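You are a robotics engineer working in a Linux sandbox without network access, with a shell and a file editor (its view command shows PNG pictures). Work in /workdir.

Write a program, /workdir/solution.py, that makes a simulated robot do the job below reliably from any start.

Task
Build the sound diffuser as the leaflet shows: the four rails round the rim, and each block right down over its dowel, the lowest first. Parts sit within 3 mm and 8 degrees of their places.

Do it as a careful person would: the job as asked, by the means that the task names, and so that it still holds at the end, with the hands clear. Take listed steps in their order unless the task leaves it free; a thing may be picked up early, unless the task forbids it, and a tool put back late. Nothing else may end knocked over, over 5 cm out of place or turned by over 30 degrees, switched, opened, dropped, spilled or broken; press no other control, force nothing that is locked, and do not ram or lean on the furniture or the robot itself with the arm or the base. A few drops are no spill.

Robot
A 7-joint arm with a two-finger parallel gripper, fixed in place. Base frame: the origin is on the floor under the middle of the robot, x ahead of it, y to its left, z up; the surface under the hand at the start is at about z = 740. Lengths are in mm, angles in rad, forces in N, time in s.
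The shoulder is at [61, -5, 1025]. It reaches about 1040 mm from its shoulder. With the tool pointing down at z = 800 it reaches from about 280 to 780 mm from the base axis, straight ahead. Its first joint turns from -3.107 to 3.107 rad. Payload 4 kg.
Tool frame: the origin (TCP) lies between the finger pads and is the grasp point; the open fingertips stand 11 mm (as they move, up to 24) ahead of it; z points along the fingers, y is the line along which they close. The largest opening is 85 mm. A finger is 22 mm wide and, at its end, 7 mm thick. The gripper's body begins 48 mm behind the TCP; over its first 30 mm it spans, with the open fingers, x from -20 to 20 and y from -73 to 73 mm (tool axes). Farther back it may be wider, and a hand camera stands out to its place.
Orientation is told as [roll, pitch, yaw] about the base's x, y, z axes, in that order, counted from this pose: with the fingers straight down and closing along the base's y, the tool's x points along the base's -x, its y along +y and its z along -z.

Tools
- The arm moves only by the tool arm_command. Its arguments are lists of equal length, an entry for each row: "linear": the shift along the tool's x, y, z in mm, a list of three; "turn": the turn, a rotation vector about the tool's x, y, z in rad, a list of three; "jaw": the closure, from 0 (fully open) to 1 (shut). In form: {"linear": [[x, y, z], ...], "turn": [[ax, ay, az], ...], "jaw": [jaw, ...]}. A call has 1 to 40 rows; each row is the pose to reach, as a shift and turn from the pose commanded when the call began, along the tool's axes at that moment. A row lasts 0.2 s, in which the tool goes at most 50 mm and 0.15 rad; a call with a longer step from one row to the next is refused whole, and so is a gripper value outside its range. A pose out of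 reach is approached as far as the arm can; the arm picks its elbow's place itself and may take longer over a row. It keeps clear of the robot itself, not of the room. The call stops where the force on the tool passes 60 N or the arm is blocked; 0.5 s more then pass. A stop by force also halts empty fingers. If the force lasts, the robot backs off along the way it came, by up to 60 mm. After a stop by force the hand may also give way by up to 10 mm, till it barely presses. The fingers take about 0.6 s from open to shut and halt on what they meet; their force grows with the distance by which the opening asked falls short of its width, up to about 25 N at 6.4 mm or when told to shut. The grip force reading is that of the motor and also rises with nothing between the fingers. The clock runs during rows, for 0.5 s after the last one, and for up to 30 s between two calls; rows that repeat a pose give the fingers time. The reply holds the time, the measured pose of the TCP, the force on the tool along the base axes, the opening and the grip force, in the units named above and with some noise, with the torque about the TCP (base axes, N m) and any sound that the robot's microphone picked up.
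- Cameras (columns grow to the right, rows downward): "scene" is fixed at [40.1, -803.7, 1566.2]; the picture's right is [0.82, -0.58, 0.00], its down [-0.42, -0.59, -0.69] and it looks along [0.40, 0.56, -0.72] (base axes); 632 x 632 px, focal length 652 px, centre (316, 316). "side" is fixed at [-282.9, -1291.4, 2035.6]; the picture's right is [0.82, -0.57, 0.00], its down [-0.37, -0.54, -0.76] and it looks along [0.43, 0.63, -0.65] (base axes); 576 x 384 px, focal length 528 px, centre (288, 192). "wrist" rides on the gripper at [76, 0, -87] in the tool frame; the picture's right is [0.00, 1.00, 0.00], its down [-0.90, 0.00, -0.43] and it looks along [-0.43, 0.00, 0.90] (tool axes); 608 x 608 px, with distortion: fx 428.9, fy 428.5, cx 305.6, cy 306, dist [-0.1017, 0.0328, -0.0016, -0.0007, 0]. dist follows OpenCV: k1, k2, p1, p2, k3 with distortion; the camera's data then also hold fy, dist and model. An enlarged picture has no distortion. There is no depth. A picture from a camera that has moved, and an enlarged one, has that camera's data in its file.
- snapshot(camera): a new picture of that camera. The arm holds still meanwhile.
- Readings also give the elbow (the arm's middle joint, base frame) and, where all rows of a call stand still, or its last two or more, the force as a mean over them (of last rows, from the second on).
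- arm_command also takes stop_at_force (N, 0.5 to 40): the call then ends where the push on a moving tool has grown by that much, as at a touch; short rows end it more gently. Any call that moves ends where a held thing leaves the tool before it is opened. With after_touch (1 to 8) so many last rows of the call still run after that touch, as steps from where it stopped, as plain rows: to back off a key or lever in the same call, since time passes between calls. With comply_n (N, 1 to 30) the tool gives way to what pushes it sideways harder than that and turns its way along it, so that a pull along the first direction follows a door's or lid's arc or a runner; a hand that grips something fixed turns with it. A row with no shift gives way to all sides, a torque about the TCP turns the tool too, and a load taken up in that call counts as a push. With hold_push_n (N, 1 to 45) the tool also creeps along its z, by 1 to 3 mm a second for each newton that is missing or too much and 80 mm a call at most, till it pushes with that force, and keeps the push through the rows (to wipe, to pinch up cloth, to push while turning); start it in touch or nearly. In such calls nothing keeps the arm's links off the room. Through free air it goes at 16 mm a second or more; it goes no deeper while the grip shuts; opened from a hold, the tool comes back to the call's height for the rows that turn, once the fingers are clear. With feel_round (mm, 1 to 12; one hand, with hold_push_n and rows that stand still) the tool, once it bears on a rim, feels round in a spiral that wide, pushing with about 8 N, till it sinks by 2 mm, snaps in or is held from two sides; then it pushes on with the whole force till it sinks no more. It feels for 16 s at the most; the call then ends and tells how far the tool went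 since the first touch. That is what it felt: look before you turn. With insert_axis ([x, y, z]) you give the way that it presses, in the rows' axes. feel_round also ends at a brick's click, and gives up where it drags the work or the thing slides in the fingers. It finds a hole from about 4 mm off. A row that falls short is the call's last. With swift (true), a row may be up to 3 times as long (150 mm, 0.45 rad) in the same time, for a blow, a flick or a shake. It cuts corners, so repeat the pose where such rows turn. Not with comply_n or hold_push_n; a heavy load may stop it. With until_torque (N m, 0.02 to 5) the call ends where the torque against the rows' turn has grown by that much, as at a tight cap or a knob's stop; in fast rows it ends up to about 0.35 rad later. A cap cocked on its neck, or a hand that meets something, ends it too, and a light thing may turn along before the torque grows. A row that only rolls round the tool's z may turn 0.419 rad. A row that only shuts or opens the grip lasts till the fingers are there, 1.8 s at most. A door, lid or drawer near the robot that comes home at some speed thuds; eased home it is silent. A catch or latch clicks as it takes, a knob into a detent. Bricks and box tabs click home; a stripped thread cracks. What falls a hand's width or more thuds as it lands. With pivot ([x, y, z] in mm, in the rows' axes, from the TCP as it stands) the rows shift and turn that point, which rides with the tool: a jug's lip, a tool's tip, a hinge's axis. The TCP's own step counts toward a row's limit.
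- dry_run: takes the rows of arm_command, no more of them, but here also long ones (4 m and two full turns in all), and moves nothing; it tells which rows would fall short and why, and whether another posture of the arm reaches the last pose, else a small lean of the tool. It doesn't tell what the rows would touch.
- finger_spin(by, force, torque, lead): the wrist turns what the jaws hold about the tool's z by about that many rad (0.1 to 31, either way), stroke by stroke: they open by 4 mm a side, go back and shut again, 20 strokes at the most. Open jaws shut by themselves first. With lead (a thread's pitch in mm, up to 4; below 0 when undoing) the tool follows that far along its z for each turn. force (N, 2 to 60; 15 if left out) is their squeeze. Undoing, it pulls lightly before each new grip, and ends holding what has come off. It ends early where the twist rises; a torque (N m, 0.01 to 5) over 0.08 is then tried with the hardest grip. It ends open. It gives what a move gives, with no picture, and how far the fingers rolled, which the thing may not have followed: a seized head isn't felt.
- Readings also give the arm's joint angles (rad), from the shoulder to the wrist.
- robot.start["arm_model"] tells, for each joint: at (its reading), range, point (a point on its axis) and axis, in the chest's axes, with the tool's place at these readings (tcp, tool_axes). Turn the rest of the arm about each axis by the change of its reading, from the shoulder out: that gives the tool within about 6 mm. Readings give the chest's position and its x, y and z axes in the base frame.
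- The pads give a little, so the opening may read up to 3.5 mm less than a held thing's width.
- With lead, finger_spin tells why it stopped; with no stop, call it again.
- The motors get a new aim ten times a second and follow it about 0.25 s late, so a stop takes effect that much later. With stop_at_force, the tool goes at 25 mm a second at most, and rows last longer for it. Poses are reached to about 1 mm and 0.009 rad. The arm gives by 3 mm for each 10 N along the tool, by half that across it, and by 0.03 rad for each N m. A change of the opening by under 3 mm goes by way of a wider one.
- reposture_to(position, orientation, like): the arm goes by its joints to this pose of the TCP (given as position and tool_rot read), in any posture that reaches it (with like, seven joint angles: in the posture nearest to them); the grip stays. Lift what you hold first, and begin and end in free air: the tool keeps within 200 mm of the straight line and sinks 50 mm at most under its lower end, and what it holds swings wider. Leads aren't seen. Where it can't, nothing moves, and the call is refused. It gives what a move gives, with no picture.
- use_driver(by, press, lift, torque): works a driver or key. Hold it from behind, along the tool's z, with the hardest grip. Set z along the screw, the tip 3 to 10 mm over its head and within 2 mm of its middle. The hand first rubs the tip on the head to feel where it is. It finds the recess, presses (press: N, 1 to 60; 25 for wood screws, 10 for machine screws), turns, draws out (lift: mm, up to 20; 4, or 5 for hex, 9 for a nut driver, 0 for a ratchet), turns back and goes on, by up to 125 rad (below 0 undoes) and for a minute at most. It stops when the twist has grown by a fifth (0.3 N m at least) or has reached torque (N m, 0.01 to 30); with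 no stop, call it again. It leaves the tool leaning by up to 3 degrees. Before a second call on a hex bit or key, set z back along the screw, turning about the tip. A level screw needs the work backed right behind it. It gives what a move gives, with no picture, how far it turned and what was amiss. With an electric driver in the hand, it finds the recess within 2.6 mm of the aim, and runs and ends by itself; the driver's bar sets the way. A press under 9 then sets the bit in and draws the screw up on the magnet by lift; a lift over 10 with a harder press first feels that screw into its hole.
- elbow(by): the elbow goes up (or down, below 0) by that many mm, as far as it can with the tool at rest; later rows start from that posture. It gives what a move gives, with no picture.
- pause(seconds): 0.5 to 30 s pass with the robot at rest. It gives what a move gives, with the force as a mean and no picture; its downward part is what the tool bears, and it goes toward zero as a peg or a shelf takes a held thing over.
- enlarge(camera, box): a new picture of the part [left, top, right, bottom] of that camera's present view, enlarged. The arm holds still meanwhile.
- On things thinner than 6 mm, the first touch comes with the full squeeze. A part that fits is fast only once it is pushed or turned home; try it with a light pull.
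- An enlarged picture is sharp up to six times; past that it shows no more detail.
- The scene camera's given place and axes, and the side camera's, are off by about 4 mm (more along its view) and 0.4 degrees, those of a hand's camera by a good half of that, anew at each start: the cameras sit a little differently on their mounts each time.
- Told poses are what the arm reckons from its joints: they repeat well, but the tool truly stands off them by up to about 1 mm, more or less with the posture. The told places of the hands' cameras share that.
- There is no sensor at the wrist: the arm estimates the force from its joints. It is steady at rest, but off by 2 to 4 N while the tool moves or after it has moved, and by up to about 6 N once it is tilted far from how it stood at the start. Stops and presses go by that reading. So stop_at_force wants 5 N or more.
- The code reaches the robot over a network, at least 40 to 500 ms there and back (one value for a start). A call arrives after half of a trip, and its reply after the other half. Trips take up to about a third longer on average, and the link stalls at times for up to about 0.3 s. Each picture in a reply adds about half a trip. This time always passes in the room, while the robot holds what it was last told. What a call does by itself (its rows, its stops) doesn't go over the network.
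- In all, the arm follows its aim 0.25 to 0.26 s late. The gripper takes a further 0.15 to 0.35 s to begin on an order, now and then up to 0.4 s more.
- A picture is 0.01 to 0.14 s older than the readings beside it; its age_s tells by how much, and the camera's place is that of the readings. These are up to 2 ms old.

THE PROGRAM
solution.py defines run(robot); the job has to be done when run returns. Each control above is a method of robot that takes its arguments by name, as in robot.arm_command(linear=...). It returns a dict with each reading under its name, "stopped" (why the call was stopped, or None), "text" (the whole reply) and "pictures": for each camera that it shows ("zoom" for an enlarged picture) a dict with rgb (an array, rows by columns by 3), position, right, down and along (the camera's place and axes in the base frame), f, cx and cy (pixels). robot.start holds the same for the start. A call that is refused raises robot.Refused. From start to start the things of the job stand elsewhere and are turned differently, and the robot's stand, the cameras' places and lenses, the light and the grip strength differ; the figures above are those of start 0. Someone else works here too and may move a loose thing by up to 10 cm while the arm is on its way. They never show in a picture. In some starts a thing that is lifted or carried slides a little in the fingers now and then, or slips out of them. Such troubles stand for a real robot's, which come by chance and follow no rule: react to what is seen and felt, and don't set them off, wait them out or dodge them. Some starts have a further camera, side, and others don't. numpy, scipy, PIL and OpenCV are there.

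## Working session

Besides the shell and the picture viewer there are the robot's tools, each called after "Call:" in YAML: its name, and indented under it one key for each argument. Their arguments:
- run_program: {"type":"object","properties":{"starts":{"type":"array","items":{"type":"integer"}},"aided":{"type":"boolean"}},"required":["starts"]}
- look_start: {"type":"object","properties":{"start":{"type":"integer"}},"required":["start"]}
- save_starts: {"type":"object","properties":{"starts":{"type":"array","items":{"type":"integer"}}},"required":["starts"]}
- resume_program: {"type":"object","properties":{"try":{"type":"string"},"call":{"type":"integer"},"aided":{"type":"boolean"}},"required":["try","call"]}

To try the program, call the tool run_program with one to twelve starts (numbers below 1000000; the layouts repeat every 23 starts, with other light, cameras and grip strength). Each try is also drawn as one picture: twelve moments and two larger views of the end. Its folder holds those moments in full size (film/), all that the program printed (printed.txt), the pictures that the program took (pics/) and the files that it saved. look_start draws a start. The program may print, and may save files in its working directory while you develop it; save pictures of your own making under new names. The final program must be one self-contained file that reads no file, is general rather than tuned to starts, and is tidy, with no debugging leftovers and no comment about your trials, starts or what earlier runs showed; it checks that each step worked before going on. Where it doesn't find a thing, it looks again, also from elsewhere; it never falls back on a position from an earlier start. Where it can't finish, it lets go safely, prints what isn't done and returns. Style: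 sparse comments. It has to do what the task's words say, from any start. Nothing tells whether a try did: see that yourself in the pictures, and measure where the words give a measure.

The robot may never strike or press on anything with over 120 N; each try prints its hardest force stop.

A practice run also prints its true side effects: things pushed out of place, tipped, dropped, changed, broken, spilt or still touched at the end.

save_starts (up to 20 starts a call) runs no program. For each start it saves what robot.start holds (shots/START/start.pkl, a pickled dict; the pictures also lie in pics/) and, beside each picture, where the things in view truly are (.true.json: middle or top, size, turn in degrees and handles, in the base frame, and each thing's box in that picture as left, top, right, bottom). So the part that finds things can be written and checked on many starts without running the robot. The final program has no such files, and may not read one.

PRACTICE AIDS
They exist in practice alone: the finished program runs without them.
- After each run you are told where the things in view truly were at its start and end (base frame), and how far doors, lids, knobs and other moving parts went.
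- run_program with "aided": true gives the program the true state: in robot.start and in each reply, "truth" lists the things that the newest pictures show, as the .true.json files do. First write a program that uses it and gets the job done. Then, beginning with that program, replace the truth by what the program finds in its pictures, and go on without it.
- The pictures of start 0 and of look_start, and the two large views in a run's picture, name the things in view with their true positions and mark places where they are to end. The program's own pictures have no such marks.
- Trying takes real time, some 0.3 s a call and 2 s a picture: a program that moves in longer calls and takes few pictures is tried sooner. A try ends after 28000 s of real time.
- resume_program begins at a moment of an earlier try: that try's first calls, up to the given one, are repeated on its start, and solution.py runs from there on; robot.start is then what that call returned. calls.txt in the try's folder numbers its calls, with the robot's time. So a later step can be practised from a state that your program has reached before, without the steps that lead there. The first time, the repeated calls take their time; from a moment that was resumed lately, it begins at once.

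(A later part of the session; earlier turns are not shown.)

```bash
cd /workdir/dev; cat p6_job.py
```

```text
PITCHES = (0.0, -0.12, 0.12, -0.25, 0.25, -0.38, -0.5, -0.62, -0.75, -0.88)
STEEP = (0.5, -0.5, 0.65, -0.65, 0.8, -0.8, 0.92, -0.92, 1.05, -1.05)


class Planner(Bench):
    def __init__(self, robot):
        super().__init__(robot)
        self.mishaps = []  # poses of the hand at which a step failed

    def fixtures(self):
        """The assembly and the leaflet, with the space that it leans over."""
        x, y, _ = self.leaflet.p
        away = about_z(self.leaflet.pose.yaw)
        stand = Box(Pose((x, y, TABLE + 60) + away @ (60, 0, 0), away), (120, LEAFLET_SIZE[0], 120))
        return self.assembly() + [self.leaflet, stand]

    def obstacles(self, but=None):
        return self.fixtures() + [part for part in self.loose if part is not but]

    def dowels(self):
        return [Box(Pose(foot + UP * DOWEL_HEIGHT / 2, self.board.pose.R), (7, 7, DOWEL_HEIGHT))
                for foot in self.bare_dowels()]

    def unease(self, pose):
        """A cost for nearing the wrist's limit, and for repeating what has failed."""
        repeats = sum(norm(pose.p - other.p) < 12 and norm(turn_of(pose.R @ other.R.T)) < 0.2 for other in self.mishaps)
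        return max(0.0, abs(wrist_roll(pose)) - 2.3) + 4 * repeats

    def seats(self, held, but=None):
        """Ways to bring a part held like this to a place: cost, quarter and the tool's pose."""
        found, width = [], grip_width(held)
        body, obstacles, dowels = hand_boxes(width) + [held], self.obstacles(but), self.dowels()
        for kind, quarter in self.open_places([held.kind]):
            place = place_on(self.board, kind, quarter)
            if clearance([place], [part for part in self.loose if part is not but]) < 0.5:
                continue
            for pose in spins(place):
                pose = pose @ held.pose.inverse()
                if workable(pose, body, self.skyline()) and reachable(pose.shifted(40 * UP), 720.0):
                    room = min(hand_room(pose, width, width + 6, obstacles) - 1,
                               hand_room(pose, width, width + 6, dowels) + 1)
                    if room > ROOM - 1:
                        outward = unit(pose.p - self.board.p)[:2] @ pose.R[:2, 0]
                        cost = crowding(room + 3) - 0.4 * outward - radius(pose.p) / 200 + self.unease(pose)
                        found.append((cost, quarter, pose))
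        return found

    def best_grasp(self, part, suits=None, pitches=PITCHES, obstacles=None):
        """The best way to take a part, of those that suit what is to be done with it."""
        obstacles = obstacles or self.obstacles(but=part)
        if clearance([part], [self.board]) < 40:
            obstacles = obstacles + self.dowels()
        best = None
        for grasp in pinches(part, pitches):
            if best and grasp.cost >= best.cost:
                break
            pose, width = grasp.pose, grasp.width
            hand = hand_boxes(width + 9)
            if not workable(pose, hand + [grasp.held], self.skyline()) or lowest(placed(hand, pose)) < TABLE + 5 \
                    or clearance(hand, [grasp.held]) < 4:
                continue
            rooms = {margin: hand_room(pose, width, width + margin, obstacles) for margin in (16, 9)}
            margin = min(rooms, key=lambda m: crowding(rooms[m]) - m / 7)
            grasp.opening = width + margin
            grasp.cost += crowding(rooms[margin]) + (margin < 16) + self.unease(pose)
            if rooms[margin] > ROOM and not (best and grasp.cost >= best.cost) and (not suits or suits(grasp)):
                best = grasp
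        return best

    def seating_grasp(self, part, origin=None):
        """The best way to take a part that lets it go straight to a place; origin is where it stands now."""
        origin = origin or part
        if not part.upright:
            return None
        return self.best_grasp(part, lambda grasp: in_sight(grasp.held, grasp.width) and self.seats(grasp.held, origin),
                               obstacles=self.obstacles(but=origin))

    def on_table(self, box):
        return all(cv2.pointPolygonTest(self.outline, (float(x), float(y)), True) > -15
                   for x, y, _ in box.corners()[[0, 3, 5, 6]])

    def can_set(self, held, spot, obstacles):
        pose, width = spot.pose @ held.pose.inverse(), grip_width(held)
        hand = hand_boxes(width)
        return (clearance([spot], obstacles) > 20 and workable(pose, hand + [held], self.skyline())
                and lowest(placed(hand, pose)) > TABLE + 4 and hand_room(pose, width, width + 12, obstacles) > 2 * ROOM)

    def free_spot(self, held, steps, origin=None, away_from=None):
        """A roomy spot within easy reach for a part held like this, so many quarter turns from upright at most."""
        obstacles = self.obstacles(but=origin)
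        for attitude in sorted(resting(held), key=lambda R: steps_to_upright(held.at(Pose(R=R)))):
            if steps_to_upright(held.at(Pose(R=attitude))) > steps:
                break
            height = np.abs(attitude[2]) @ held.half
            spots = [held.at(Pose(polar(r, angle, TABLE + height), about_z(angle + yaw) @ attitude))
                     for r in range(380, 700, 35) for angle in bearing(self.board.p) + np.arange(-1.2, 1.21, 0.08)
                     for yaw in np.arange(8) * np.pi / 4]
            spots = [spot for spot in spots if self.on_table(spot)]
            if not spots:
                continue
            room = gaps(spots, obstacles).min(1)
            merit = np.minimum(room, 70) - 100 * (room < 22) - np.array([abs(radius(spot.p) - 520) / 10 for spot in spots])
            if origin and steps == steps_to_upright(origin):
                merit -= 100 * (gaps(spots, [origin])[:, 0] < 15)
            if away_from:
                merit += 0.5 * np.minimum(gaps(spots, [away_from])[:, 0], 260)
            for k in np.argsort(-merit)[:300]:
                if self.can_set(held, spots[k], obstacles):
                    return spots[k]
        return None

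    def plan_shift(self, part, away_from=None):
        """A grasp and a spot for setting a part down elsewhere, nearer to upright if it isn't."""
        steps = steps_to_upright(part)
        for aim in range(max(0, steps - 1), steps + 1):
            spots = {}

            def spot_for(grasp):
                key = tuple(np.round(grasp.held.pose.R, 1).ravel())
                if key not in spots:
                    spots[key] = self.free_spot(grasp.held, aim, part, away_from)
                return spots[key] if spots[key] and self.can_set(grasp.held, spots[key], self.obstacles(part)) else None

            grasp = self.best_grasp(part, spot_for, PITCHES if aim == steps else STEEP)
            if grasp:
                return grasp, spot_for(grasp)
        return None

    def approaches(self, part):
        """Ways to get at a part if no loose thing were near: the room that each needs, and the pull if it is one."""
        fixtures, hand = self.fixtures(), hand_boxes(HOOK)
        grasp = self.best_grasp(part, obstacles=fixtures)
        if grasp:
            yield placed(hand_boxes(grasp.opening), grasp.pose), None
        if part.kind == "rail" and part.top < TABLE + 25 and radius(part.p) > 680:
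            for end in (-1, 1):
                way, swept, zone = [], [], []
                for pose, swung in pull_way(part, end, self.skyline()):
                    boxes = placed(hand, pose) + [swung] * (len(way) > 1)
                    if clearance(boxes, fixtures) < 8:
                        break
                    way, swept, zone = way + [pose], swept + [swung], zone + boxes
                    if len(way) > 4 and self.best_grasp(swept[-3], pitches=PITCHES[:8], obstacles=fixtures):
                        break
                if len(way) > 4:
                    yield zone, (way, swept[-1])

    def blockers(self, zone, but):
        found = [part for part in self.loose if part is not but and clearance(zone, [part]) < 6]
        return sorted(found, key=lambda part: -part.top)


# ---------------------------------------------------------------- the job

TOUCH, PUSH = 7.0, 14.0  # N
RETRIES = ((0, 0, 0), (0, 0, 0), (0.8, 0, 0), (-0.8, 0, 0), (0, 0.8, 0), (0, -0.8, 0))  # in the tool frame
MOST_MOVES, MOST_SETBACKS = 18, 5  # from one seated part to the next


class Job(Planner):
    def __init__(self, robot):
        super().__init__(robot)
        self.checked = False  # whether a search has just borne out what is known
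        self.target = None  # the pose that the hand is making for

    def advance(self):
        """Does the next thing toward seating the lowest part that is still wanted."""
        kind = self.open_places()[0][0]
        parts = sorted((part for part in self.loose if part.kind == kind), key=lambda part: radius(part.p))
        strays = self.blockers([Box(self.board.pose.shifted(70 * UP), (204, 204, 104))], None)
        for group in (strays, parts):
            grasps = [grasp for grasp in (self.seating_grasp(part) for part in group if part.kind == kind) if grasp]
            if grasps:
                return self.take(min(grasps, key=lambda grasp: grasp.cost)) and self.seat()
            for part in group:
                shift = self.plan_shift(part)
                if shift and (group is strays or not part.upright or self.seating_grasp(shift[1], part)):
                    return self.take(shift[0]) and self.set_down(shift[1])
        options = sorted(((self.blockers(zone, part), part, pull) for part in parts for zone, pull in self.approaches(part)),
                         key=lambda option: len(option[0]) + (len(option[2][0]) / 6 if option[2] else 0))
        for boxes, margin in (([place_on(self.board, *key) for key in self.open_places([kind])], 45), (parts, 100)):
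            options += [(self.blockers([Box(box.pose, 2 * (box.half + margin))], box), box, None) for box in boxes if parts]
        for blockers, part, pull in options:
            if pull and not blockers:
                return self.pull(part, *pull)
            for blocker in blockers:
                shift = self.plan_shift(blocker, away_from=part)
                if shift:
                    return self.take(shift[0]) and self.set_down(shift[1])
        raise Trouble(f"no {kind} part can be {'taken' if parts else 'found'}")

    def undisturbed(self, part):
        """Looks whether the part and its surroundings are as thought; if not, finds out how they are."""
        axis = part.pose.R[:, 2]
        gone, come = self.compare([self.look()])
        trace("part", round(part.quality, 2))  # dev
        as_thought = part.quality > 0.25 if self.checked else part.quality > 0.5 and not gone and not come
        if as_thought and axis @ part.pose.R[:, 2] > 0.9:
            return True
        self.checked = not self.search(part.p)
        return False

    def descend(self, *path, step=8.0):
        """Goes over the first pose and down through them all, feeling its way."""
        if not self.arm.follow([over(path[0], self.arm.aim.p[2]), *path], step, TOUCH):
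            raise Trouble("the hand met something on its way down")

    def take(self, grasp):
        arm, part = self.arm, grasp.part
        trace("take", part.kind, part.p, "ring", to_ring(grasp.pose), "held", grasp.held.p, "open", grasp.opening, round(grasp.cost, 1))  # dev

        def feasible():
            return self.undisturbed(part) and \
                hand_room(grasp.pose, grasp.width, grasp.opening, self.obstacles(but=part)) > ROOM - 1.5

        self.target, arm.jaw = grasp.pose, 0.0
        self.travel(grasp.above)
        if not feasible():
            return False
        arm.open_to(grasp.opening)
        self.descend(grasp.above)
        if not feasible():
            return False
        self.descend(grasp.above, grasp.pose, step=4.0)
        self.loose.remove(part)
        self.held, self.checked = grasp.held, False
        arm.open_to(0.0)
        if not (self.holding() and arm.rise(25.0, 6.0) and self.holding()):
            raise Trouble("the part did not come up in the fingers")
        return True

    def let_go(self):
        """Opens the fingers a little and lifts them off the part."""
        arm, part = self.arm, self.held.moved(self.arm.pose)
        arm.open_to(arm.width + 7)
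        self.held = None
        arm.follow([raised(arm.aim, finger_boxes(arm.width), part.top + 15)], 6.0)
        return part

    def line_up(self, key):
        """Measures part and board in one picture; gives the hand's pose that seats it, and how far off it is now."""
        view = self.look()
        if not self.sight_held(view):
            raise Trouble("the part in the hand can't be made out")
        if not self.sight_board(view, place_on(self.board, *key).p):
            raise Trouble("the board is not where it was")
        place, width = place_on(self.board, *key), grip_width(self.held)
        goal = min((pose @ self.held.pose.inverse() for pose in spins(place)),
                   key=lambda pose: norm(turn_of(pose.R @ self.target.R.T)))
        return goal, self.held.moved(view.tool).p - place.p, \
            reachable(goal, 730.0) and hand_room(goal, width, width + 6, self.obstacles()) > 0

    def seat(self):
        arm, kind = self.arm, self.held.kind
        seats = self.seats(self.held)
        if not seats:
            raise Trouble("the part can't reach a place as it is held")
        _, quarter, self.target = min(seats, key=lambda seat: seat[0])
        key = kind, quarter
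        trace("seat", kind, quarter, to_ring(self.target))  # dev
        self.travel(self.target)
        goal, off, roomy = self.line_up(key)
        way = way_in(place_on(self.board, *key), list(self.seated.values()))
        if roomy:
            self.descend(goal.shifted(way[0] + UP))
            goal, off, roomy = self.line_up(key)
        for aside in RETRIES:
            if not roomy:
                raise Trouble("the part has slid too far in the fingers")
            path = [goal.shifted(goal.R @ aside + offset) for offset in way[-2 if off[2] < DOWEL_HEIGHT + 2 else 0:]]
            arm.follow([over(arm.aim, path[0].p[2])] + path, 1.8, PUSH)
            goal, off, roomy = self.line_up(key)
            trace("reached", kind, aside, off, "by tool", arm.pose.p - goal.p)  # dev
            if off[2] < 2 and norm(off[:2]) < 2.5:
                break
        else:
            raise Trouble("the part does not go down")
        self.let_go()
        self.seated[key] = place_on(self.board, *key)
        view = self.look()
        found = self.sight_board(view, self.seated[key].p)
        part, seen, sureness = self.sitting(view, key)
        trace("seated", kind, place_on(self.board, *key).pose.into(part.p), round(wrap(part.pose.yaw - self.seated[key].pose.yaw) * 1000), round(seen, 2), round(sureness, 2))  # dev
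        if found and sureness > 0.45:
            self.seated[key] = part
        else:
            self.review()
        if key not in self.seated:
            raise Trouble("the part does not sit right")
        return True

    def set_down(self, spot=None):
        """Sets the part down at a spot, or at another if that one turns out not to be free."""
        arm = self.arm
        for attempt in range(3):
            spot = spot or self.free_spot(self.held, 2)
            if not spot:
                break
            self.target = spot.pose @ self.held.pose.inverse()
            trace("set down", spot.p, spot.pose.R[2], to_ring(self.target))  # dev
            self.travel(self.target)
            view = self.look()
            slack = 3.0 if self.sight_held(view) else 25.0
            self.take_stock([view])
            if self.can_set(self.held, spot, self.obstacles()):
                goal = spot.pose @ self.held.pose.inverse()
                self.descend(goal.shifted((slack + 5) * UP))
                arm.follow([goal.shifted(-min(slack, 4.0) * UP)], 1.6, TOUCH)
                if arm.pose.p[2] > goal.p[2] + slack + 1:
                    raise Trouble("the part met something on its way down")
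                self.let_go()
                self.loose.append(spot)
                return True
            spot = None
        raise Trouble("there is no room on the table")

    def pull(self, rail, way, result):
        arm, told = self.arm, rail.p
        trace("pull", rail.p, result.p, to_ring(way[0]), to_ring(way[-1]))  # dev
        self.target, arm.jaw = way[0], 0.0
        self.travel(way[0])
        if not self.undisturbed(rail):
            return False
        way = [pose.shifted(rail.p - told) for pose in way]
        arm.open_to(HOOK)
        self.descend(way[0], step=5.0)
        drawn = arm.follow(way[1:], 4.0, 2 * TOUCH)
        back = arm.aim.shifted(-6 * unit(way[-1].p - way[-2].p))
        arm.follow([back, raised(back, self.body(), rail.top + 25)], 5.0)
        rail.pose, self.checked, arm.jaw = result.pose, False, 0.0
        self.search(result.p)
        if not drawn:
            raise Trouble("the rail was held up")
        return True

    def clear_off(self):
        """Lifts the hand straight out of where it is, with the part if it still has it."""
        arm = self.arm
        arm.follow([arm.aim] * 3)
        if not self.holding():
            self.held = None
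            if arm.jaw == 1 and arm.width > 5:
                arm.open_to(arm.width + 7)
        arm.follow([raised(arm.aim, self.body(), self.skyline())], 8.0)
        if not self.holding():
            self.held = None
            arm.open_to(OPENING)

    def recover(self, spot, afresh):
        """Frees the hand after a step that went wrong at a spot, and looks how things stand."""
        self.clear_off()
        if afresh:
            self.arm.home()
        self.checked = False
        if self.held or norm((spot - self.board.p)[:2]) < 220:
            self.review()
        if self.held:
            self.set_down()
        self.search(spot)

    def build(self):
        """Works until a last look finds every place filled, or until nothing more comes of it."""
        self.survey()
        record = moves = setbacks = 0
        mishap = None
        while moves < MOST_MOVES and setbacks < MOST_SETBACKS:
            moves += 1
            try:
                if mishap is not None:
                    self.recover(mishap, afresh=setbacks > 1)
                    mishap = None
                elif self.open_places():
                    self.advance()
                else:
                    self.review()
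                    if not self.open_places():
                        return
            except (Trouble, self.robot.Refused) as trouble:
                print(f"Setback: {trouble}.")
                trace("TROUBLE", trouble)  # dev
                setbacks += 1
                mishap = self.arm.pose.p if mishap is None else mishap
                self.mishaps += [self.target] if self.target else []
            if len(self.seated) > record:
                record, moves, setbacks = len(self.seated), 0, 0
        raise Trouble("nothing more comes of it")

    def withdraw(self):
        """Puts down what the hand still holds, and takes the hand clear."""
        arm = self.arm
        if self.held:
            self.clear_off()
        if self.held:
            try:
                self.set_down()
            except Trouble:
                arm.follow([over(arm.aim, TABLE)], 4.0, TOUCH)
                self.let_go()
        arm.follow([raised(arm.aim, self.body(), self.skyline() + 60)], 10.0)


def run(robot):
    job = Job(robot)
    try:
        job.build()
    except (Trouble, robot.Refused) as trouble:
        print(f"Stopped: {trouble}.")
        trace("Stopped", trouble)  # dev
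    finally:
        job.withdraw()
    keep(job, None)  # dev
    wanted = [f"{len(job.open_places([kind]))} x {kind}" for kind in STEPS if job.open_places([kind])]
    print("Not seated: " + ", ".join(wanted) + "." if wanted else "All 20 parts are seated.")
```

```bash
cd /workdir/dev; cat p4_bench.py; cat hook.py; cat build.py
```

```text
# ---------------------------------------------------------------- keeping track of things

HELD_FAST = (1.5, 0.3, 0.5, 0.005, 0.003, 0.005)
HELD_LOOSELY = (5.0, 0.5, 5.0, 0.008, 0.12, 0.008)
ON_TABLE = (5.0, 5.0, 0.6, 0.002, 0.002, 0.04)
SEATED = (0.7, 0.7, 0.0, 0.0, 0.0, 0.04)
ALL_ROUND = (0.7, 2.2, 4.1, 5.6)  # yaws of the hand


def kit_bearing(robot):
    """Where the kit lies as seen from the robot, by its teal blocks in the scene camera's picture."""
    view = View(robot.start["pictures"]["scene"])
    teal = cv2.erode(np.uint8(view.red < -0.4), np.ones((2, 2)))
    pixels = np.argwhere(teal)[:, ::-1]
    spots = view.on_level(pixels, TABLE + 40) if len(pixels) else np.zeros((0, 3))
    spots = spots[radius(spots) < 1000]
    if len(spots) < 20:
        return bearing(robot.start["position"])
    return float(np.percentile(bearing(spots.T), (10, 90)).mean())


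class Bench:
    """What stands where, as far as the pictures have shown."""

    def __init__(self, robot):
        self.robot = robot
        self.arm = Arm(robot)
        self.mount = Pose()
        self.grey = None
        self.board = self.leaflet = None
        self.held = None  # in the tool frame
        self.loose = []
        self.seated = {}  # by kind and quarter
        self.outline = None  # of the part of the table where things have stood

    def assembly(self):
        return [self.board] + list(self.seated.values()) if self.board else []

    def sheets(self):
        return [self.leaflet] if self.leaflet else []

    def things(self, but=None):
        return [box for box in self.assembly() + self.sheets() + self.loose if box is not but]

    def in_hand(self, view):
        return [self.held.moved(view.tool)] if self.held else []

    def open_places(self, kinds=STEPS):
        return [(kind, quarter) for kind in kinds for quarter in range(4) if (kind, quarter) not in self.seated]

    def bare_dowels(self):
        return np.vstack([np.zeros((0, 3))] + [dowel_feet(self.board, *key) for key in self.open_places()])

    def skyline(self):
        """The height at which the hand and its load pass over every part."""
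        if not self.leaflet:
            return TABLE + LEAFLET_SIZE[1]
        return max([TABLE + SIZES["brown"][2]] + [box.top for box in self.things(but=self.leaflet)]) + 14

    def body(self):
        return hand_boxes(self.arm.width) + ([self.held] if self.held else [])

    def travel(self, goal):
        """Lifts the hand over everything and takes it to the goal, or as near above it as the skyline allows."""
        arm, body, floor = self.arm, self.body(), self.skyline()
        goal = raised(goal, body, floor)
        start = raised(arm.aim, body, floor)
        if start.p[2] > arm.aim.p[2] + 2 and not arm.follow([start], 20.0):
            raise Trouble("the hand was held up as it rose")
        arm.straighten()
        if not arm.follow(route(arm.aim, goal, body, floor, self.sheets())):
            raise Trouble("the hand was held up on its way")

    def look(self):
        picture = self.robot.snapshot(camera="wrist")["pictures"]["wrist"]
        known = self.things() + ([self.held.moved(self.arm.pose)] if self.held else [])
        view = View(picture, self.mount, self.arm.width, known, self.grey)
        self.grey = view.grey
        keep(self, picture)  # dev
        return view

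    def look_at(self, target, distance, yaws, slant=0.2):
        """Views of a spot, one for each yaw of the hand from which it can be seen."""
        sight = CAMERA.p + distance * np.array([-np.sin(slant), 0.0, np.cos(slant)])
        views = []
        for yaw in sorted(yaws, reverse=bool(to_ring(self.arm.pose)[3] > np.pi)):
            for lean in (0.0, 0.15, 0.3, -0.15, 0.45, 0.6):
                axes = from_ring([0.0, bearing(target), 0.0, yaw, 0.0, -lean]).R
                pose = raised(Pose(target - axes @ sight, axes), self.body(), self.skyline())
                if reachable(pose) and radius(pose.p) < 740 and clearance(placed(self.body(), pose), self.sheets()) > 35:
                    self.travel(pose)
                    views.append(self.look())
                    break
        return views

    def sweep(self, middle, offsets, r, distance):
        """Views along an arc about the robot, begun at its nearer end."""
        angles = middle + np.array(offsets)
        if abs(angles[-1] - bearing(self.arm.pose.p)) < abs(angles[0] - bearing(self.arm.pose.p)):
            angles = angles[::-1]
        yaw = 0.5 if to_ring(self.arm.pose)[3] < np.pi else 2 * np.pi - 0.5
        return [view for angle in angles for view in self.look_at(polar(r, angle, TABLE), distance, [yaw])]

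    def overview(self, middle):
        return (self.sweep(middle, (-0.9, -0.45, 0.0, 0.45, 0.85), 470, 460)
                + self.sweep(middle, (-0.65, -0.25, 0.15, 0.5), 790, 500))

    def set_mount(self, views, board):
        showing = [view for view in views if view.sees(all_dowels(board)).sum() > 5]
        self.mount, board, agreement = calibrate(showing, board, self.loose, self.mount)
        for view in views:
            view.pose = view.told @ self.mount
        trace("mount", self.mount.p, turn_of(self.mount.R) * 1000, "board", board.p, board.pose.yaw, agreement, len(showing))  # dev
        return board if agreement > 0.5 else None

    def survey(self):
        """Finds the board, the leaflet and the parts, and how the wrist camera truly sits."""
        self.arm.home()
        middle = kit_bearing(self.robot)
        for shift in (0.0, 0.2, -0.9, 0.9):
            views = self.overview(middle + shift)
            board = find_board(views)
            self.board = board and self.set_mount(views, board)
            if self.board:
                break
        else:
            raise Trouble("the board is not to be seen")
        scene = View(self.robot.snapshot(camera="scene")["pictures"]["scene"])
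        behind = self.board.p + about_z(bearing(self.board.p)) @ (250, 0, 50)
        self.leaflet = find_leaflet([scene] + [view for view in views if view.sees(behind[None])[0]], self.board)
        trace("leaflet", self.leaflet.p, self.leaflet.quality)  # dev
        self.take_stock(views)
        for attempt in range(3):
            yaws = (0.5, 1.5, 2.6, 3.7, 4.8, 5.78)[::1 if to_ring(self.arm.pose)[3] < np.pi else -1]
            close = [view for k, yaw in enumerate(yaws)
                     for view in self.look_at(self.board.p, (250, 330)[k % 2], [yaw])]
            board = find_board(close)
            board = board and self.set_mount(close, board)
            if board:
                self.board = board
                break
        else:
            raise Trouble("the board can't be measured")
        for view in views:
            view.pose = view.told @ self.mount
        self.take_stock(views + close)
        if self.missing():
            self.search(self.board.p)
        corners = np.vstack([box.corners() for box in self.things(but=self.leaflet)])
        self.outline = cv2.convexHull(np.float32(corners[:, :2]))

    def compare(self, views, rests=(False,)):
        """Refines the loose parts by the views; returns those that have gone and those that have come."""
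        gone, carried = [], [box for view in views for box in self.in_hand(view)]
        for part in self.loose:
            others = self.things(but=part) + carried
            showing = [view for view in views if visible(view, part, others) > 0.45]
            if showing:
                found = part.moved(fit(showing, [part], FLAT, (4.0, 2.0, 1.0), others)[0])
                seen, part.quality = rate(showing, found, others)
                if part.quality > 0.5:
                    part.pose = oriented(showing, found, others)
                elif part.quality < 0.3 and seen > 0.6:
                    gone.append(part)
        known = [box for box in self.things() if box not in gone] + carried
        new = [box for kind in STEPS for view in views for lying in rests if not (lying and kind == "rail")
               for box in guesses(view, kind, known, lying)]
        come = pick_out(views, new, known)
        for part in come:
            part.pose = oriented(views, part, known + [box for box in come if box is not part])
        if gone or come:  # dev
            trace("stock: gone", [(b.kind, b.p.round(), round(b.quality, 2)) for b in gone], "come", [(b.kind, b.p.round(), round(b.quality, 2), b.pose.R[2].round(1)) for b in come])  # dev
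        return gone, come

    def take_stock(self, views, fallen=False):
        """Brings the list of loose parts up to date, and tells whether it changed."""
        gone, come = self.compare(views, (False, True) if fallen else (False,))
        self.loose = [part for part in self.loose if part not in gone] + come
        for kind in self.missing() if fallen else ():
            part = find_fallen(views, kind, self.things())
            if part:
                part.pose = oriented(views, part, self.things())
                self.loose.append(part)
                come.append(part)
                trace("fallen found", kind, part.p, part.pose.R[2])  # dev
        return bool(gone or come)

    def missing(self):
        parts = self.loose + list(self.seated.values()) + ([self.held] if self.held else [])
        return [kind for kind in STEPS if sum(part.kind == kind for part in parts) < 4]

    def suspects(self, views, near):
        """Spots that show the colour of a missing part, the nearest first."""
        spots = [view.on_level([pixels.mean(0)], TABLE + 25)[0] for kind in self.missing() for view in views
                 for pixels, _ in patches(view, kind, look_alikes(kind, self.things()))]
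        distinct = []
        for spot in sorted(spots, key=lambda spot: norm(spot - near)):
            if all(norm(spot - other) > 120 for other in distinct):
                distinct.append(spot)
        return distinct

    def search(self, spot):
        """Looks round a spot, and over the whole table if a part stays missing; tells whether anything changed."""
        def look_round(point):
            return self.take_stock(self.look_at(np.r_[point[:2], TABLE + 15], 340, ALL_ROUND, 0.4), True)

        changed = look_round(spot)
        if self.missing():
            views = self.overview(bearing(self.board.p))
            for suspect in self.suspects(views, spot)[:3]:
                changed |= bool(self.missing()) and look_round(suspect)
            changed |= bool(self.missing()) and self.take_stock(views, True)
        return changed

    def holding(self):
        return bool(self.held) and abs(self.arm.width - grip_width(self.held) + 1) < 3.5

    def sight_held(self, view):
        """Measures how the part sits in the fingers, taking it to have slid only where that fits clearly better."""
        def settle(shift, sigma, reaches):
            box = self.held.moved(view.tool @ nudge(shift))
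            box = box.moved(fit([view], [box], sigma, reaches, frame=view.tool)[0])
            box.quality = Edges(view, [box], (), (), 1.0).sharpness() * likeness(view, box)
            return box

        if not self.holding():
            raise Trouble("the part has slipped out of the fingers")
        best = settle(np.zeros(6), HELD_FAST, (1.5, 0.8))
        needed = best.quality + 0.12
        for x, z, pitch in itertools.product((0, -7, 7), (0, 7, -7), (0, 0.2, -0.2)):
            if best.quality > 0.78:
                break
            box = settle([x, 0, z, 0, pitch, 0], HELD_LOOSELY, (4.0, 2.5, 1.2, 0.8))
            if box.quality > max(needed, best.quality):
                best = box
        held = best.moved(view.tool.inverse())
        trace("held", held.kind, round(needed - 0.12, 2), round(best.quality, 2), "shift", held.p - self.held.p, turn_of(held.pose.R @ self.held.pose.R.T) * 1000)  # dev
        if best.quality > 0.3:
            self.held = held
        return best.quality > 0.3

    def sight_board(self, view, near):
        """Measures the board and all that is seated on it, most closely about a spot; False if it isn't there."""
        screens = self.loose + self.in_hand(view)
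        trust = [1.0] + [0.2] * len(self.seated)
        best = 0.0, Pose()
        # Edges repeat all over the board, so each search is a narrow one, from a start of its own.
        for x, y in sorted(itertools.product(range(-6, 7, 2), repeat=2), key=lambda shift: np.hypot(*shift))[:29]:
            start = Pose((x, y, 0.0))
            motion = fit([view], placed(self.assembly(), start), ON_TABLE, (1.6, 1.0, 0.8), screens,
                         start.out(self.bare_dowels()), Pose(near), trust)[0] @ start
            edges = Edges(view, placed(self.assembly(), motion), motion.out(self.bare_dowels()), screens, 1.5)
            agreement = edges.agreeing().sum() / (len(edges.points) + 5)
            if agreement > best[0]:
                best = agreement, motion
            if agreement > 0.8:
                break
        agreement, motion = best
        trace("board", round(agreement, 2), (x, y), "shift", motion.out(near) - near, turn_of(motion.R) * 1000)  # dev
        if agreement > 0.55:
            self.move_assembly(motion)
        return agreement > 0.55

    def move_assembly(self, motion):
        for box in self.assembly():
            box.pose = motion @ box.pose

    def sitting(self, view, key):
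        """The part in a place as a view shows it, how much of it shows, and how surely it sits right down there."""
        place = place_on(self.board, *key)
        others = self.things(but=self.seated.get(key)) + self.in_hand(view)
        part = place.moved(fit([view], [place], SEATED, (2.5, 1.2, 0.8), others)[0])
        sureness = Edges(view, [part], (), others, 1.0).sharpness() * ramp(likeness(view, part, others), 0.25, 0.5)
        close = norm(part.p - place.p) < 1.6 and abs(wrap(part.pose.yaw - place.pose.yaw)) < 0.12
        return part, visible(view, part, others), sureness * close

    def review(self):
        """Looks at the board from all sides, finds it again if it was moved, and settles which places are filled."""
        views = self.look_at(self.board.p + 30 * UP, 310, ALL_ROUND, 0.2 if self.held else 0.35)
        if sum(self.sight_board(view, self.board.p) for view in views) < 0.6 * len(views):
            board = None if self.seated else find_board(views)
            motion = board.pose @ self.board.pose.inverse() if board else find_moved(views, self.assembly())
            self.move_assembly(motion)
            if sum(self.sight_board(view, self.board.p) for view in views) < 0.6 * len(views):
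                self.move_assembly(motion.inverse())
        keys = list(self.seated) + self.open_places(self.missing())
        findings = [[self.sitting(view, key)[1:] for key in keys] for view in views if self.sight_board(view, self.board.p)]
        if not findings:
            raise Trouble("the board is not to be found")
        for key, (seen, sureness) in zip(keys, np.reshape(findings, (len(findings), -1, 2)).transpose(1, 2, 0)):
            sureness = seen @ sureness / max(seen.sum(), 1e-9)
            trace("review", key, round(seen.sum(), 1), round(sureness, 2))  # dev
            if seen.sum() > 0.8 and sureness < 0.35:
                self.seated.pop(key, None)
            elif seen.sum() > 0.8 and sureness > 0.6:
                self.seated.setdefault(key, place_on(self.board, *key))


import pickle as _pk, time as _tm
np.set_printoptions(suppress=True, precision=2, linewidth=400)
_LOG = {"n": 0, "t0": _tm.time(), "f": None}
_LIMIT = 2400
def trace(*a):
    if _tm.time() - _LOG["t0"] > _LIMIT: raise SystemExit("dev watchdog")
    if _LOG["f"] is None: _LOG["f"] = open("trace.txt", "w")
    print("%5.0f" % (_tm.time() - _LOG["t0"]), *a, file=_LOG["f"], flush=True)
def _flat(b):
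    return b and (b.pose.p, b.pose.R, b.half, b.kind, b.quality)
def keep(b, picture):
    if picture is not None:
        picture = dict(picture, rgb=cv2.imencode(".png", np.ascontiguousarray(picture["rgb"]))[1])
    state = dict(picture=picture, width=b.arm.width, mount=(b.mount.p, b.mount.R), grey=b.grey, board=_flat(b.board), leaflet=_flat(b.leaflet),
                 held=_flat(b.held), loose=[_flat(x) for x in b.loose], seated={k: _flat(v) for k, v in b.seated.items()}, pose=(b.arm.pose.p, b.arm.pose.R))
    with open("kept.pkl", "ab") as f: _pk.dump(state, f)
    trace("picture", _LOG["n"])
    _LOG["n"] += 1
import sys,glob,re
src=''.join(open(f).read() for f in sorted(glob.glob('/workdir/dev/p[0-9]_*.py')))
if 'final' in sys.argv:
    src=''.join(l for l in src.splitlines(True) if not l.rstrip().endswith('# dev'))
    assert 'trace(' not in src and 'keep(self' not in src
else:
    src+=open('/workdir/dev/hook.py').read()
    for a in sys.argv[1:]: src+=open(a).read()
compile(src,'solution.py','exec')
open('/workdir/solution.py','w').write(src)
print(len(src.splitlines()),'lines')
```

```bash
cd /workdir/dev; cat t23.py; cat t7.py; cat lib.py
```

```text
exec(open('/workdir/dev/t7.py').read().split("if __name__")[0])
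# fallen parts: put one part of a kind in another attitude, at the stage of its kind
ATT={'lying':turn([0,np.pi/2,0]),'over':turn([np.pi,0,0]),'side':turn([np.pi/2,0,0])}
rng=np.random.default_rng(int(sys.argv[1]))
for s in map(int,sys.argv[2:]):
  for kind in STEPS:
    for att in (('side','over') if kind=='rail' else ('lying','over')):
        b=prep(s)
        for k in STEPS[:STEPS.index(kind)]:
            for q in range(4): b.seated[k,q]=place_on(b.board,k,q)
            b.loose=[p for p in b.loose if p.kind!=k]
        mine=[p for p in b.loose if p.kind==kind]; b.loose=[p for p in b.loose if p.kind!=kind]
        for q in range(3): b.seated[kind,q]=place_on(b.board,kind,q)
        for _ in range(200):
            R=about_z(rng.uniform(0,6.3))@ATT[att]; part=Box(Pose(polar(rng.uniform(380,720),bearing(b.board.p)+rng.uniform(-.7,.7),0),R),kind=kind); part.pose.p[2]=TABLE-part.bottom
            if clearance([part],b.obstacles())>3 and b.on_table(part): break
        room=clearance([part],b.obstacles()); b.loose.append(part); t=time.time(); play(b,[kind])
        print(s,kind,att,'room %.0f'%room,round(time.time()-t),*b.notes,flush=True)
exec(open('/workdir/dev/lib.py').read())
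class Sim(Job):
    def take(self,g):
        self.g=g; self.loose.remove(g.part); self.held=g.held
        tilt=np.degrees(np.arccos(min(1,-g.pose.R[2,2])))
        if tilt>20 or g.cost>4.5: self.notes.append(f'{g.part.kind[0]}{tilt:.0f}/{g.held.p[0]:.0f}/c{g.cost:.1f}')
        self.check(g.pose,hand_boxes(85)); self.arm.aim=raised(g.pose,hand_boxes(g.width)+[g.held],self.skyline())
        return True
    def check(self,goal,body):
        try: route(raised(self.arm.aim,body,self.skyline()),raised(goal,body,self.skyline()),body,self.skyline(),self.sheets())
        except Trouble: self.notes.append('NOROUTE%s%s'%(to_ring(self.arm.aim),to_ring(goal)))
        self.arm.aim=goal
    def seat(self):
        c,q,pose=min(self.seats(self.held),key=lambda x:x[0]); self.check(pose,hand_boxes(self.g.width)+[self.held])
        self.seated[self.held.kind,q]=place_on(self.board,self.held.kind,q); self.held=None
    def set_down(self,spot):
        pose=spot.pose@self.held.pose.inverse(); self.check(pose,hand_boxes(self.g.width)+[self.held])
        self.notes.append(f'[move {spot.kind} {radius(self.g.part.p):.0f}>{radius(spot.p):.0f} room {clearance([spot],self.things()):.0f} s{steps_to_upright(spot)} t{np.degrees(np.arccos(min(1,-pose.R[2,2]))):.0f}]'); self.loose.append(spot); self.held=None
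    def pull(self,rail,way,result):
        self.check(way[0],hand_boxes(85)); self.arm.aim=way[-1]
        self.notes.append(f'[PULL {radius(rail.p):.0f}>{radius(result.p):.0f} d{norm(way[0].p-way[-1].p):.0f} a{np.degrees(wrap(rail.pose.yaw-result.pose.yaw)):.0f} tilt{np.degrees(np.arccos(-way[0].R[2,2])):.0f}]'); rail.pose=result.pose
def prep(s):
    b=layout(s,Sim); b.notes=[]
    if s==15: b.leaflet=leaflet_box(650,-650,-.78)
    b.outline=cv2.convexHull(np.float32(np.vstack([box.corners() for box in b.things(but=b.leaflet)])[:, :2]))
    return b
def play(b,kinds=STEPS):
    try:
      for kind in kinds:
        for _ in range(16):
            if not any(p.kind==kind for p in b.loose):
                for k in b.open_places([kind]): b.seated[k]=place_on(b.board,*k)
                break
            b.advance()
        else: b.notes.append('LOOP'); break
    except Trouble as e: b.notes.append('TROUBLE '+str(e))
if __name__=='__main__':
  for s in [int(a) for a in sys.argv[1:]]:
    b=prep(s); t=time.time(); play(b)
    print(s,round(time.time()-t),*b.notes,flush=True)
import glob, pickle, json, time, sys
def trace(*a,**k): pass
def keep(*a,**k): pass
for _f in sorted(glob.glob('/workdir/dev/p[0-9]_*.py')): exec(compile(open(_f).read(),_f,'exec'))
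from PIL import Image
np.set_printoptions(suppress=True,precision=2,linewidth=160)
def draw(view,boxes,col=(0,255,0),im=None,k=1):
    if im is None: im=cv2.resize(view.rgb.astype(np.uint8),None,fx=k,fy=k,interpolation=cv2.INTER_CUBIC)
    for b in boxes:
        C=b.corners()
        for i in range(8):
            for j in range(i):
                if (Box.SIGNS[i]!=Box.SIGNS[j]).sum()==1:
                    P=C[i]+np.linspace(0,1,9)[:,None]*(C[j]-C[i])
                    P=P[view.pose.into(P)[:,2]>10]
                    if len(P)>1: cv2.polylines(im,[np.int32(((view.project(P)+.5)*k-.5)*4)],False,col,1,cv2.LINE_AA,2)
    return im
def sheet(ims,out,cols=3,size=None):
    size=size or ims[0].shape[0]
    ims=[cv2.resize(np.ascontiguousarray(i),(size,size),interpolation=cv2.INTER_AREA) for i in ims]
    while len(ims)%cols: ims.append(ims[0]*0)
    Image.fromarray(np.vstack([np.hstack(ims[i:i+cols]) for i in range(0,len(ims),cols)])).save(out)
def truth(s): return json.load(open(f'/workdir/shots/{s%23}/pics/000_scene.true.json'))['things']
def logview(l,mount=Pose()):
    return View(l[2],mount,l[5] if 'wrist' in l[1] else None)
def unflat(f):
    if f is None: return None
    b=Box(Pose(f[0],f[1]),2*f[2],f[3]); b.quality=f[4]; return b
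def rundir(s,n=None):
    return sorted(glob.glob(f'/workdir/runs/{n or "*"}_start{s}'))[-1]
def kept(d):
    out=[]
    with open(d+'/kept.pkl','rb') as f:
        while True:
            try: out.append(pickle.load(f))
            except EOFError: return out
def restore(st,cls=None):
    cls=cls or globals().get('Job',Bench)
    b=cls.__new__(cls); b.mishaps=[]; b.checked=False; b.target=None; b.arm=Arm.__new__(Arm); b.arm.width=st['width']; b.arm.pose=b.arm.aim=Pose(*st['pose'])
    b.mount=Pose(*st['mount']); b.grey=st['grey']; b.board=unflat(st['board']); b.leaflet=unflat(st['leaflet']); b.held=unflat(st['held'])
    b.loose=[unflat(x) for x in st['loose']]; b.seated={k:unflat(v) for k,v in st['seated'].items()}
    v=None
    if st['picture'] is not None:
        pic=dict(st['picture'],rgb=cv2.imdecode(st['picture']['rgb'],-1))
        v=View(pic,b.mount,st['width'],b.things()+([b.held.moved(b.arm.pose)] if b.held else []),b.grey)
    return b,v
COL=dict(rail=(200,160,80),white=(255,255,255),orange=(255,120,0),teal=(0,160,160),brown=(120,50,20),board=(40,40,40))
def plan_view(boxes,extra=(),size=420,circles=(724,)):
    k=size/1400; im=np.full((size,size,3),150,np.uint8)
    f=lambda P: np.int32(np.c_[(500-P[:,1])*k,(1150-P[:,0])*k]*4)
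    for r in circles: cv2.circle(im,tuple(int(x) for x in f(SHOULDER[None])[0]//4),int(r*k),(100,100,255),1)
    for b in boxes: cv2.fillConvexPoly(im,cv2.convexHull(f(b.corners())),COL.get(b.kind,(220,220,200)),cv2.LINE_AA,2)
    for b in extra: cv2.polylines(im,[cv2.convexHull(f(b.corners()))],True,(255,0,0),1,cv2.LINE_AA,2)
    return im
def layout(s,cls=None):
    L=[unflat(x) for x in pickle.load(open('/workdir/dev/layouts.pkl','rb'))[s]]
    cls=cls or globals().get('Job',Bench)
    b=cls.__new__(cls); b.mishaps=[]; b.checked=False; b.target=None; b.arm=Arm.__new__(Arm); b.arm.width=85; b.arm.pose=b.arm.aim=from_ring([450,0,1000,3,0,0])
    b.leaflet,b.board,b.loose,b.seated,b.held=L[0],L[1],L[2:],{},None
    return b
```

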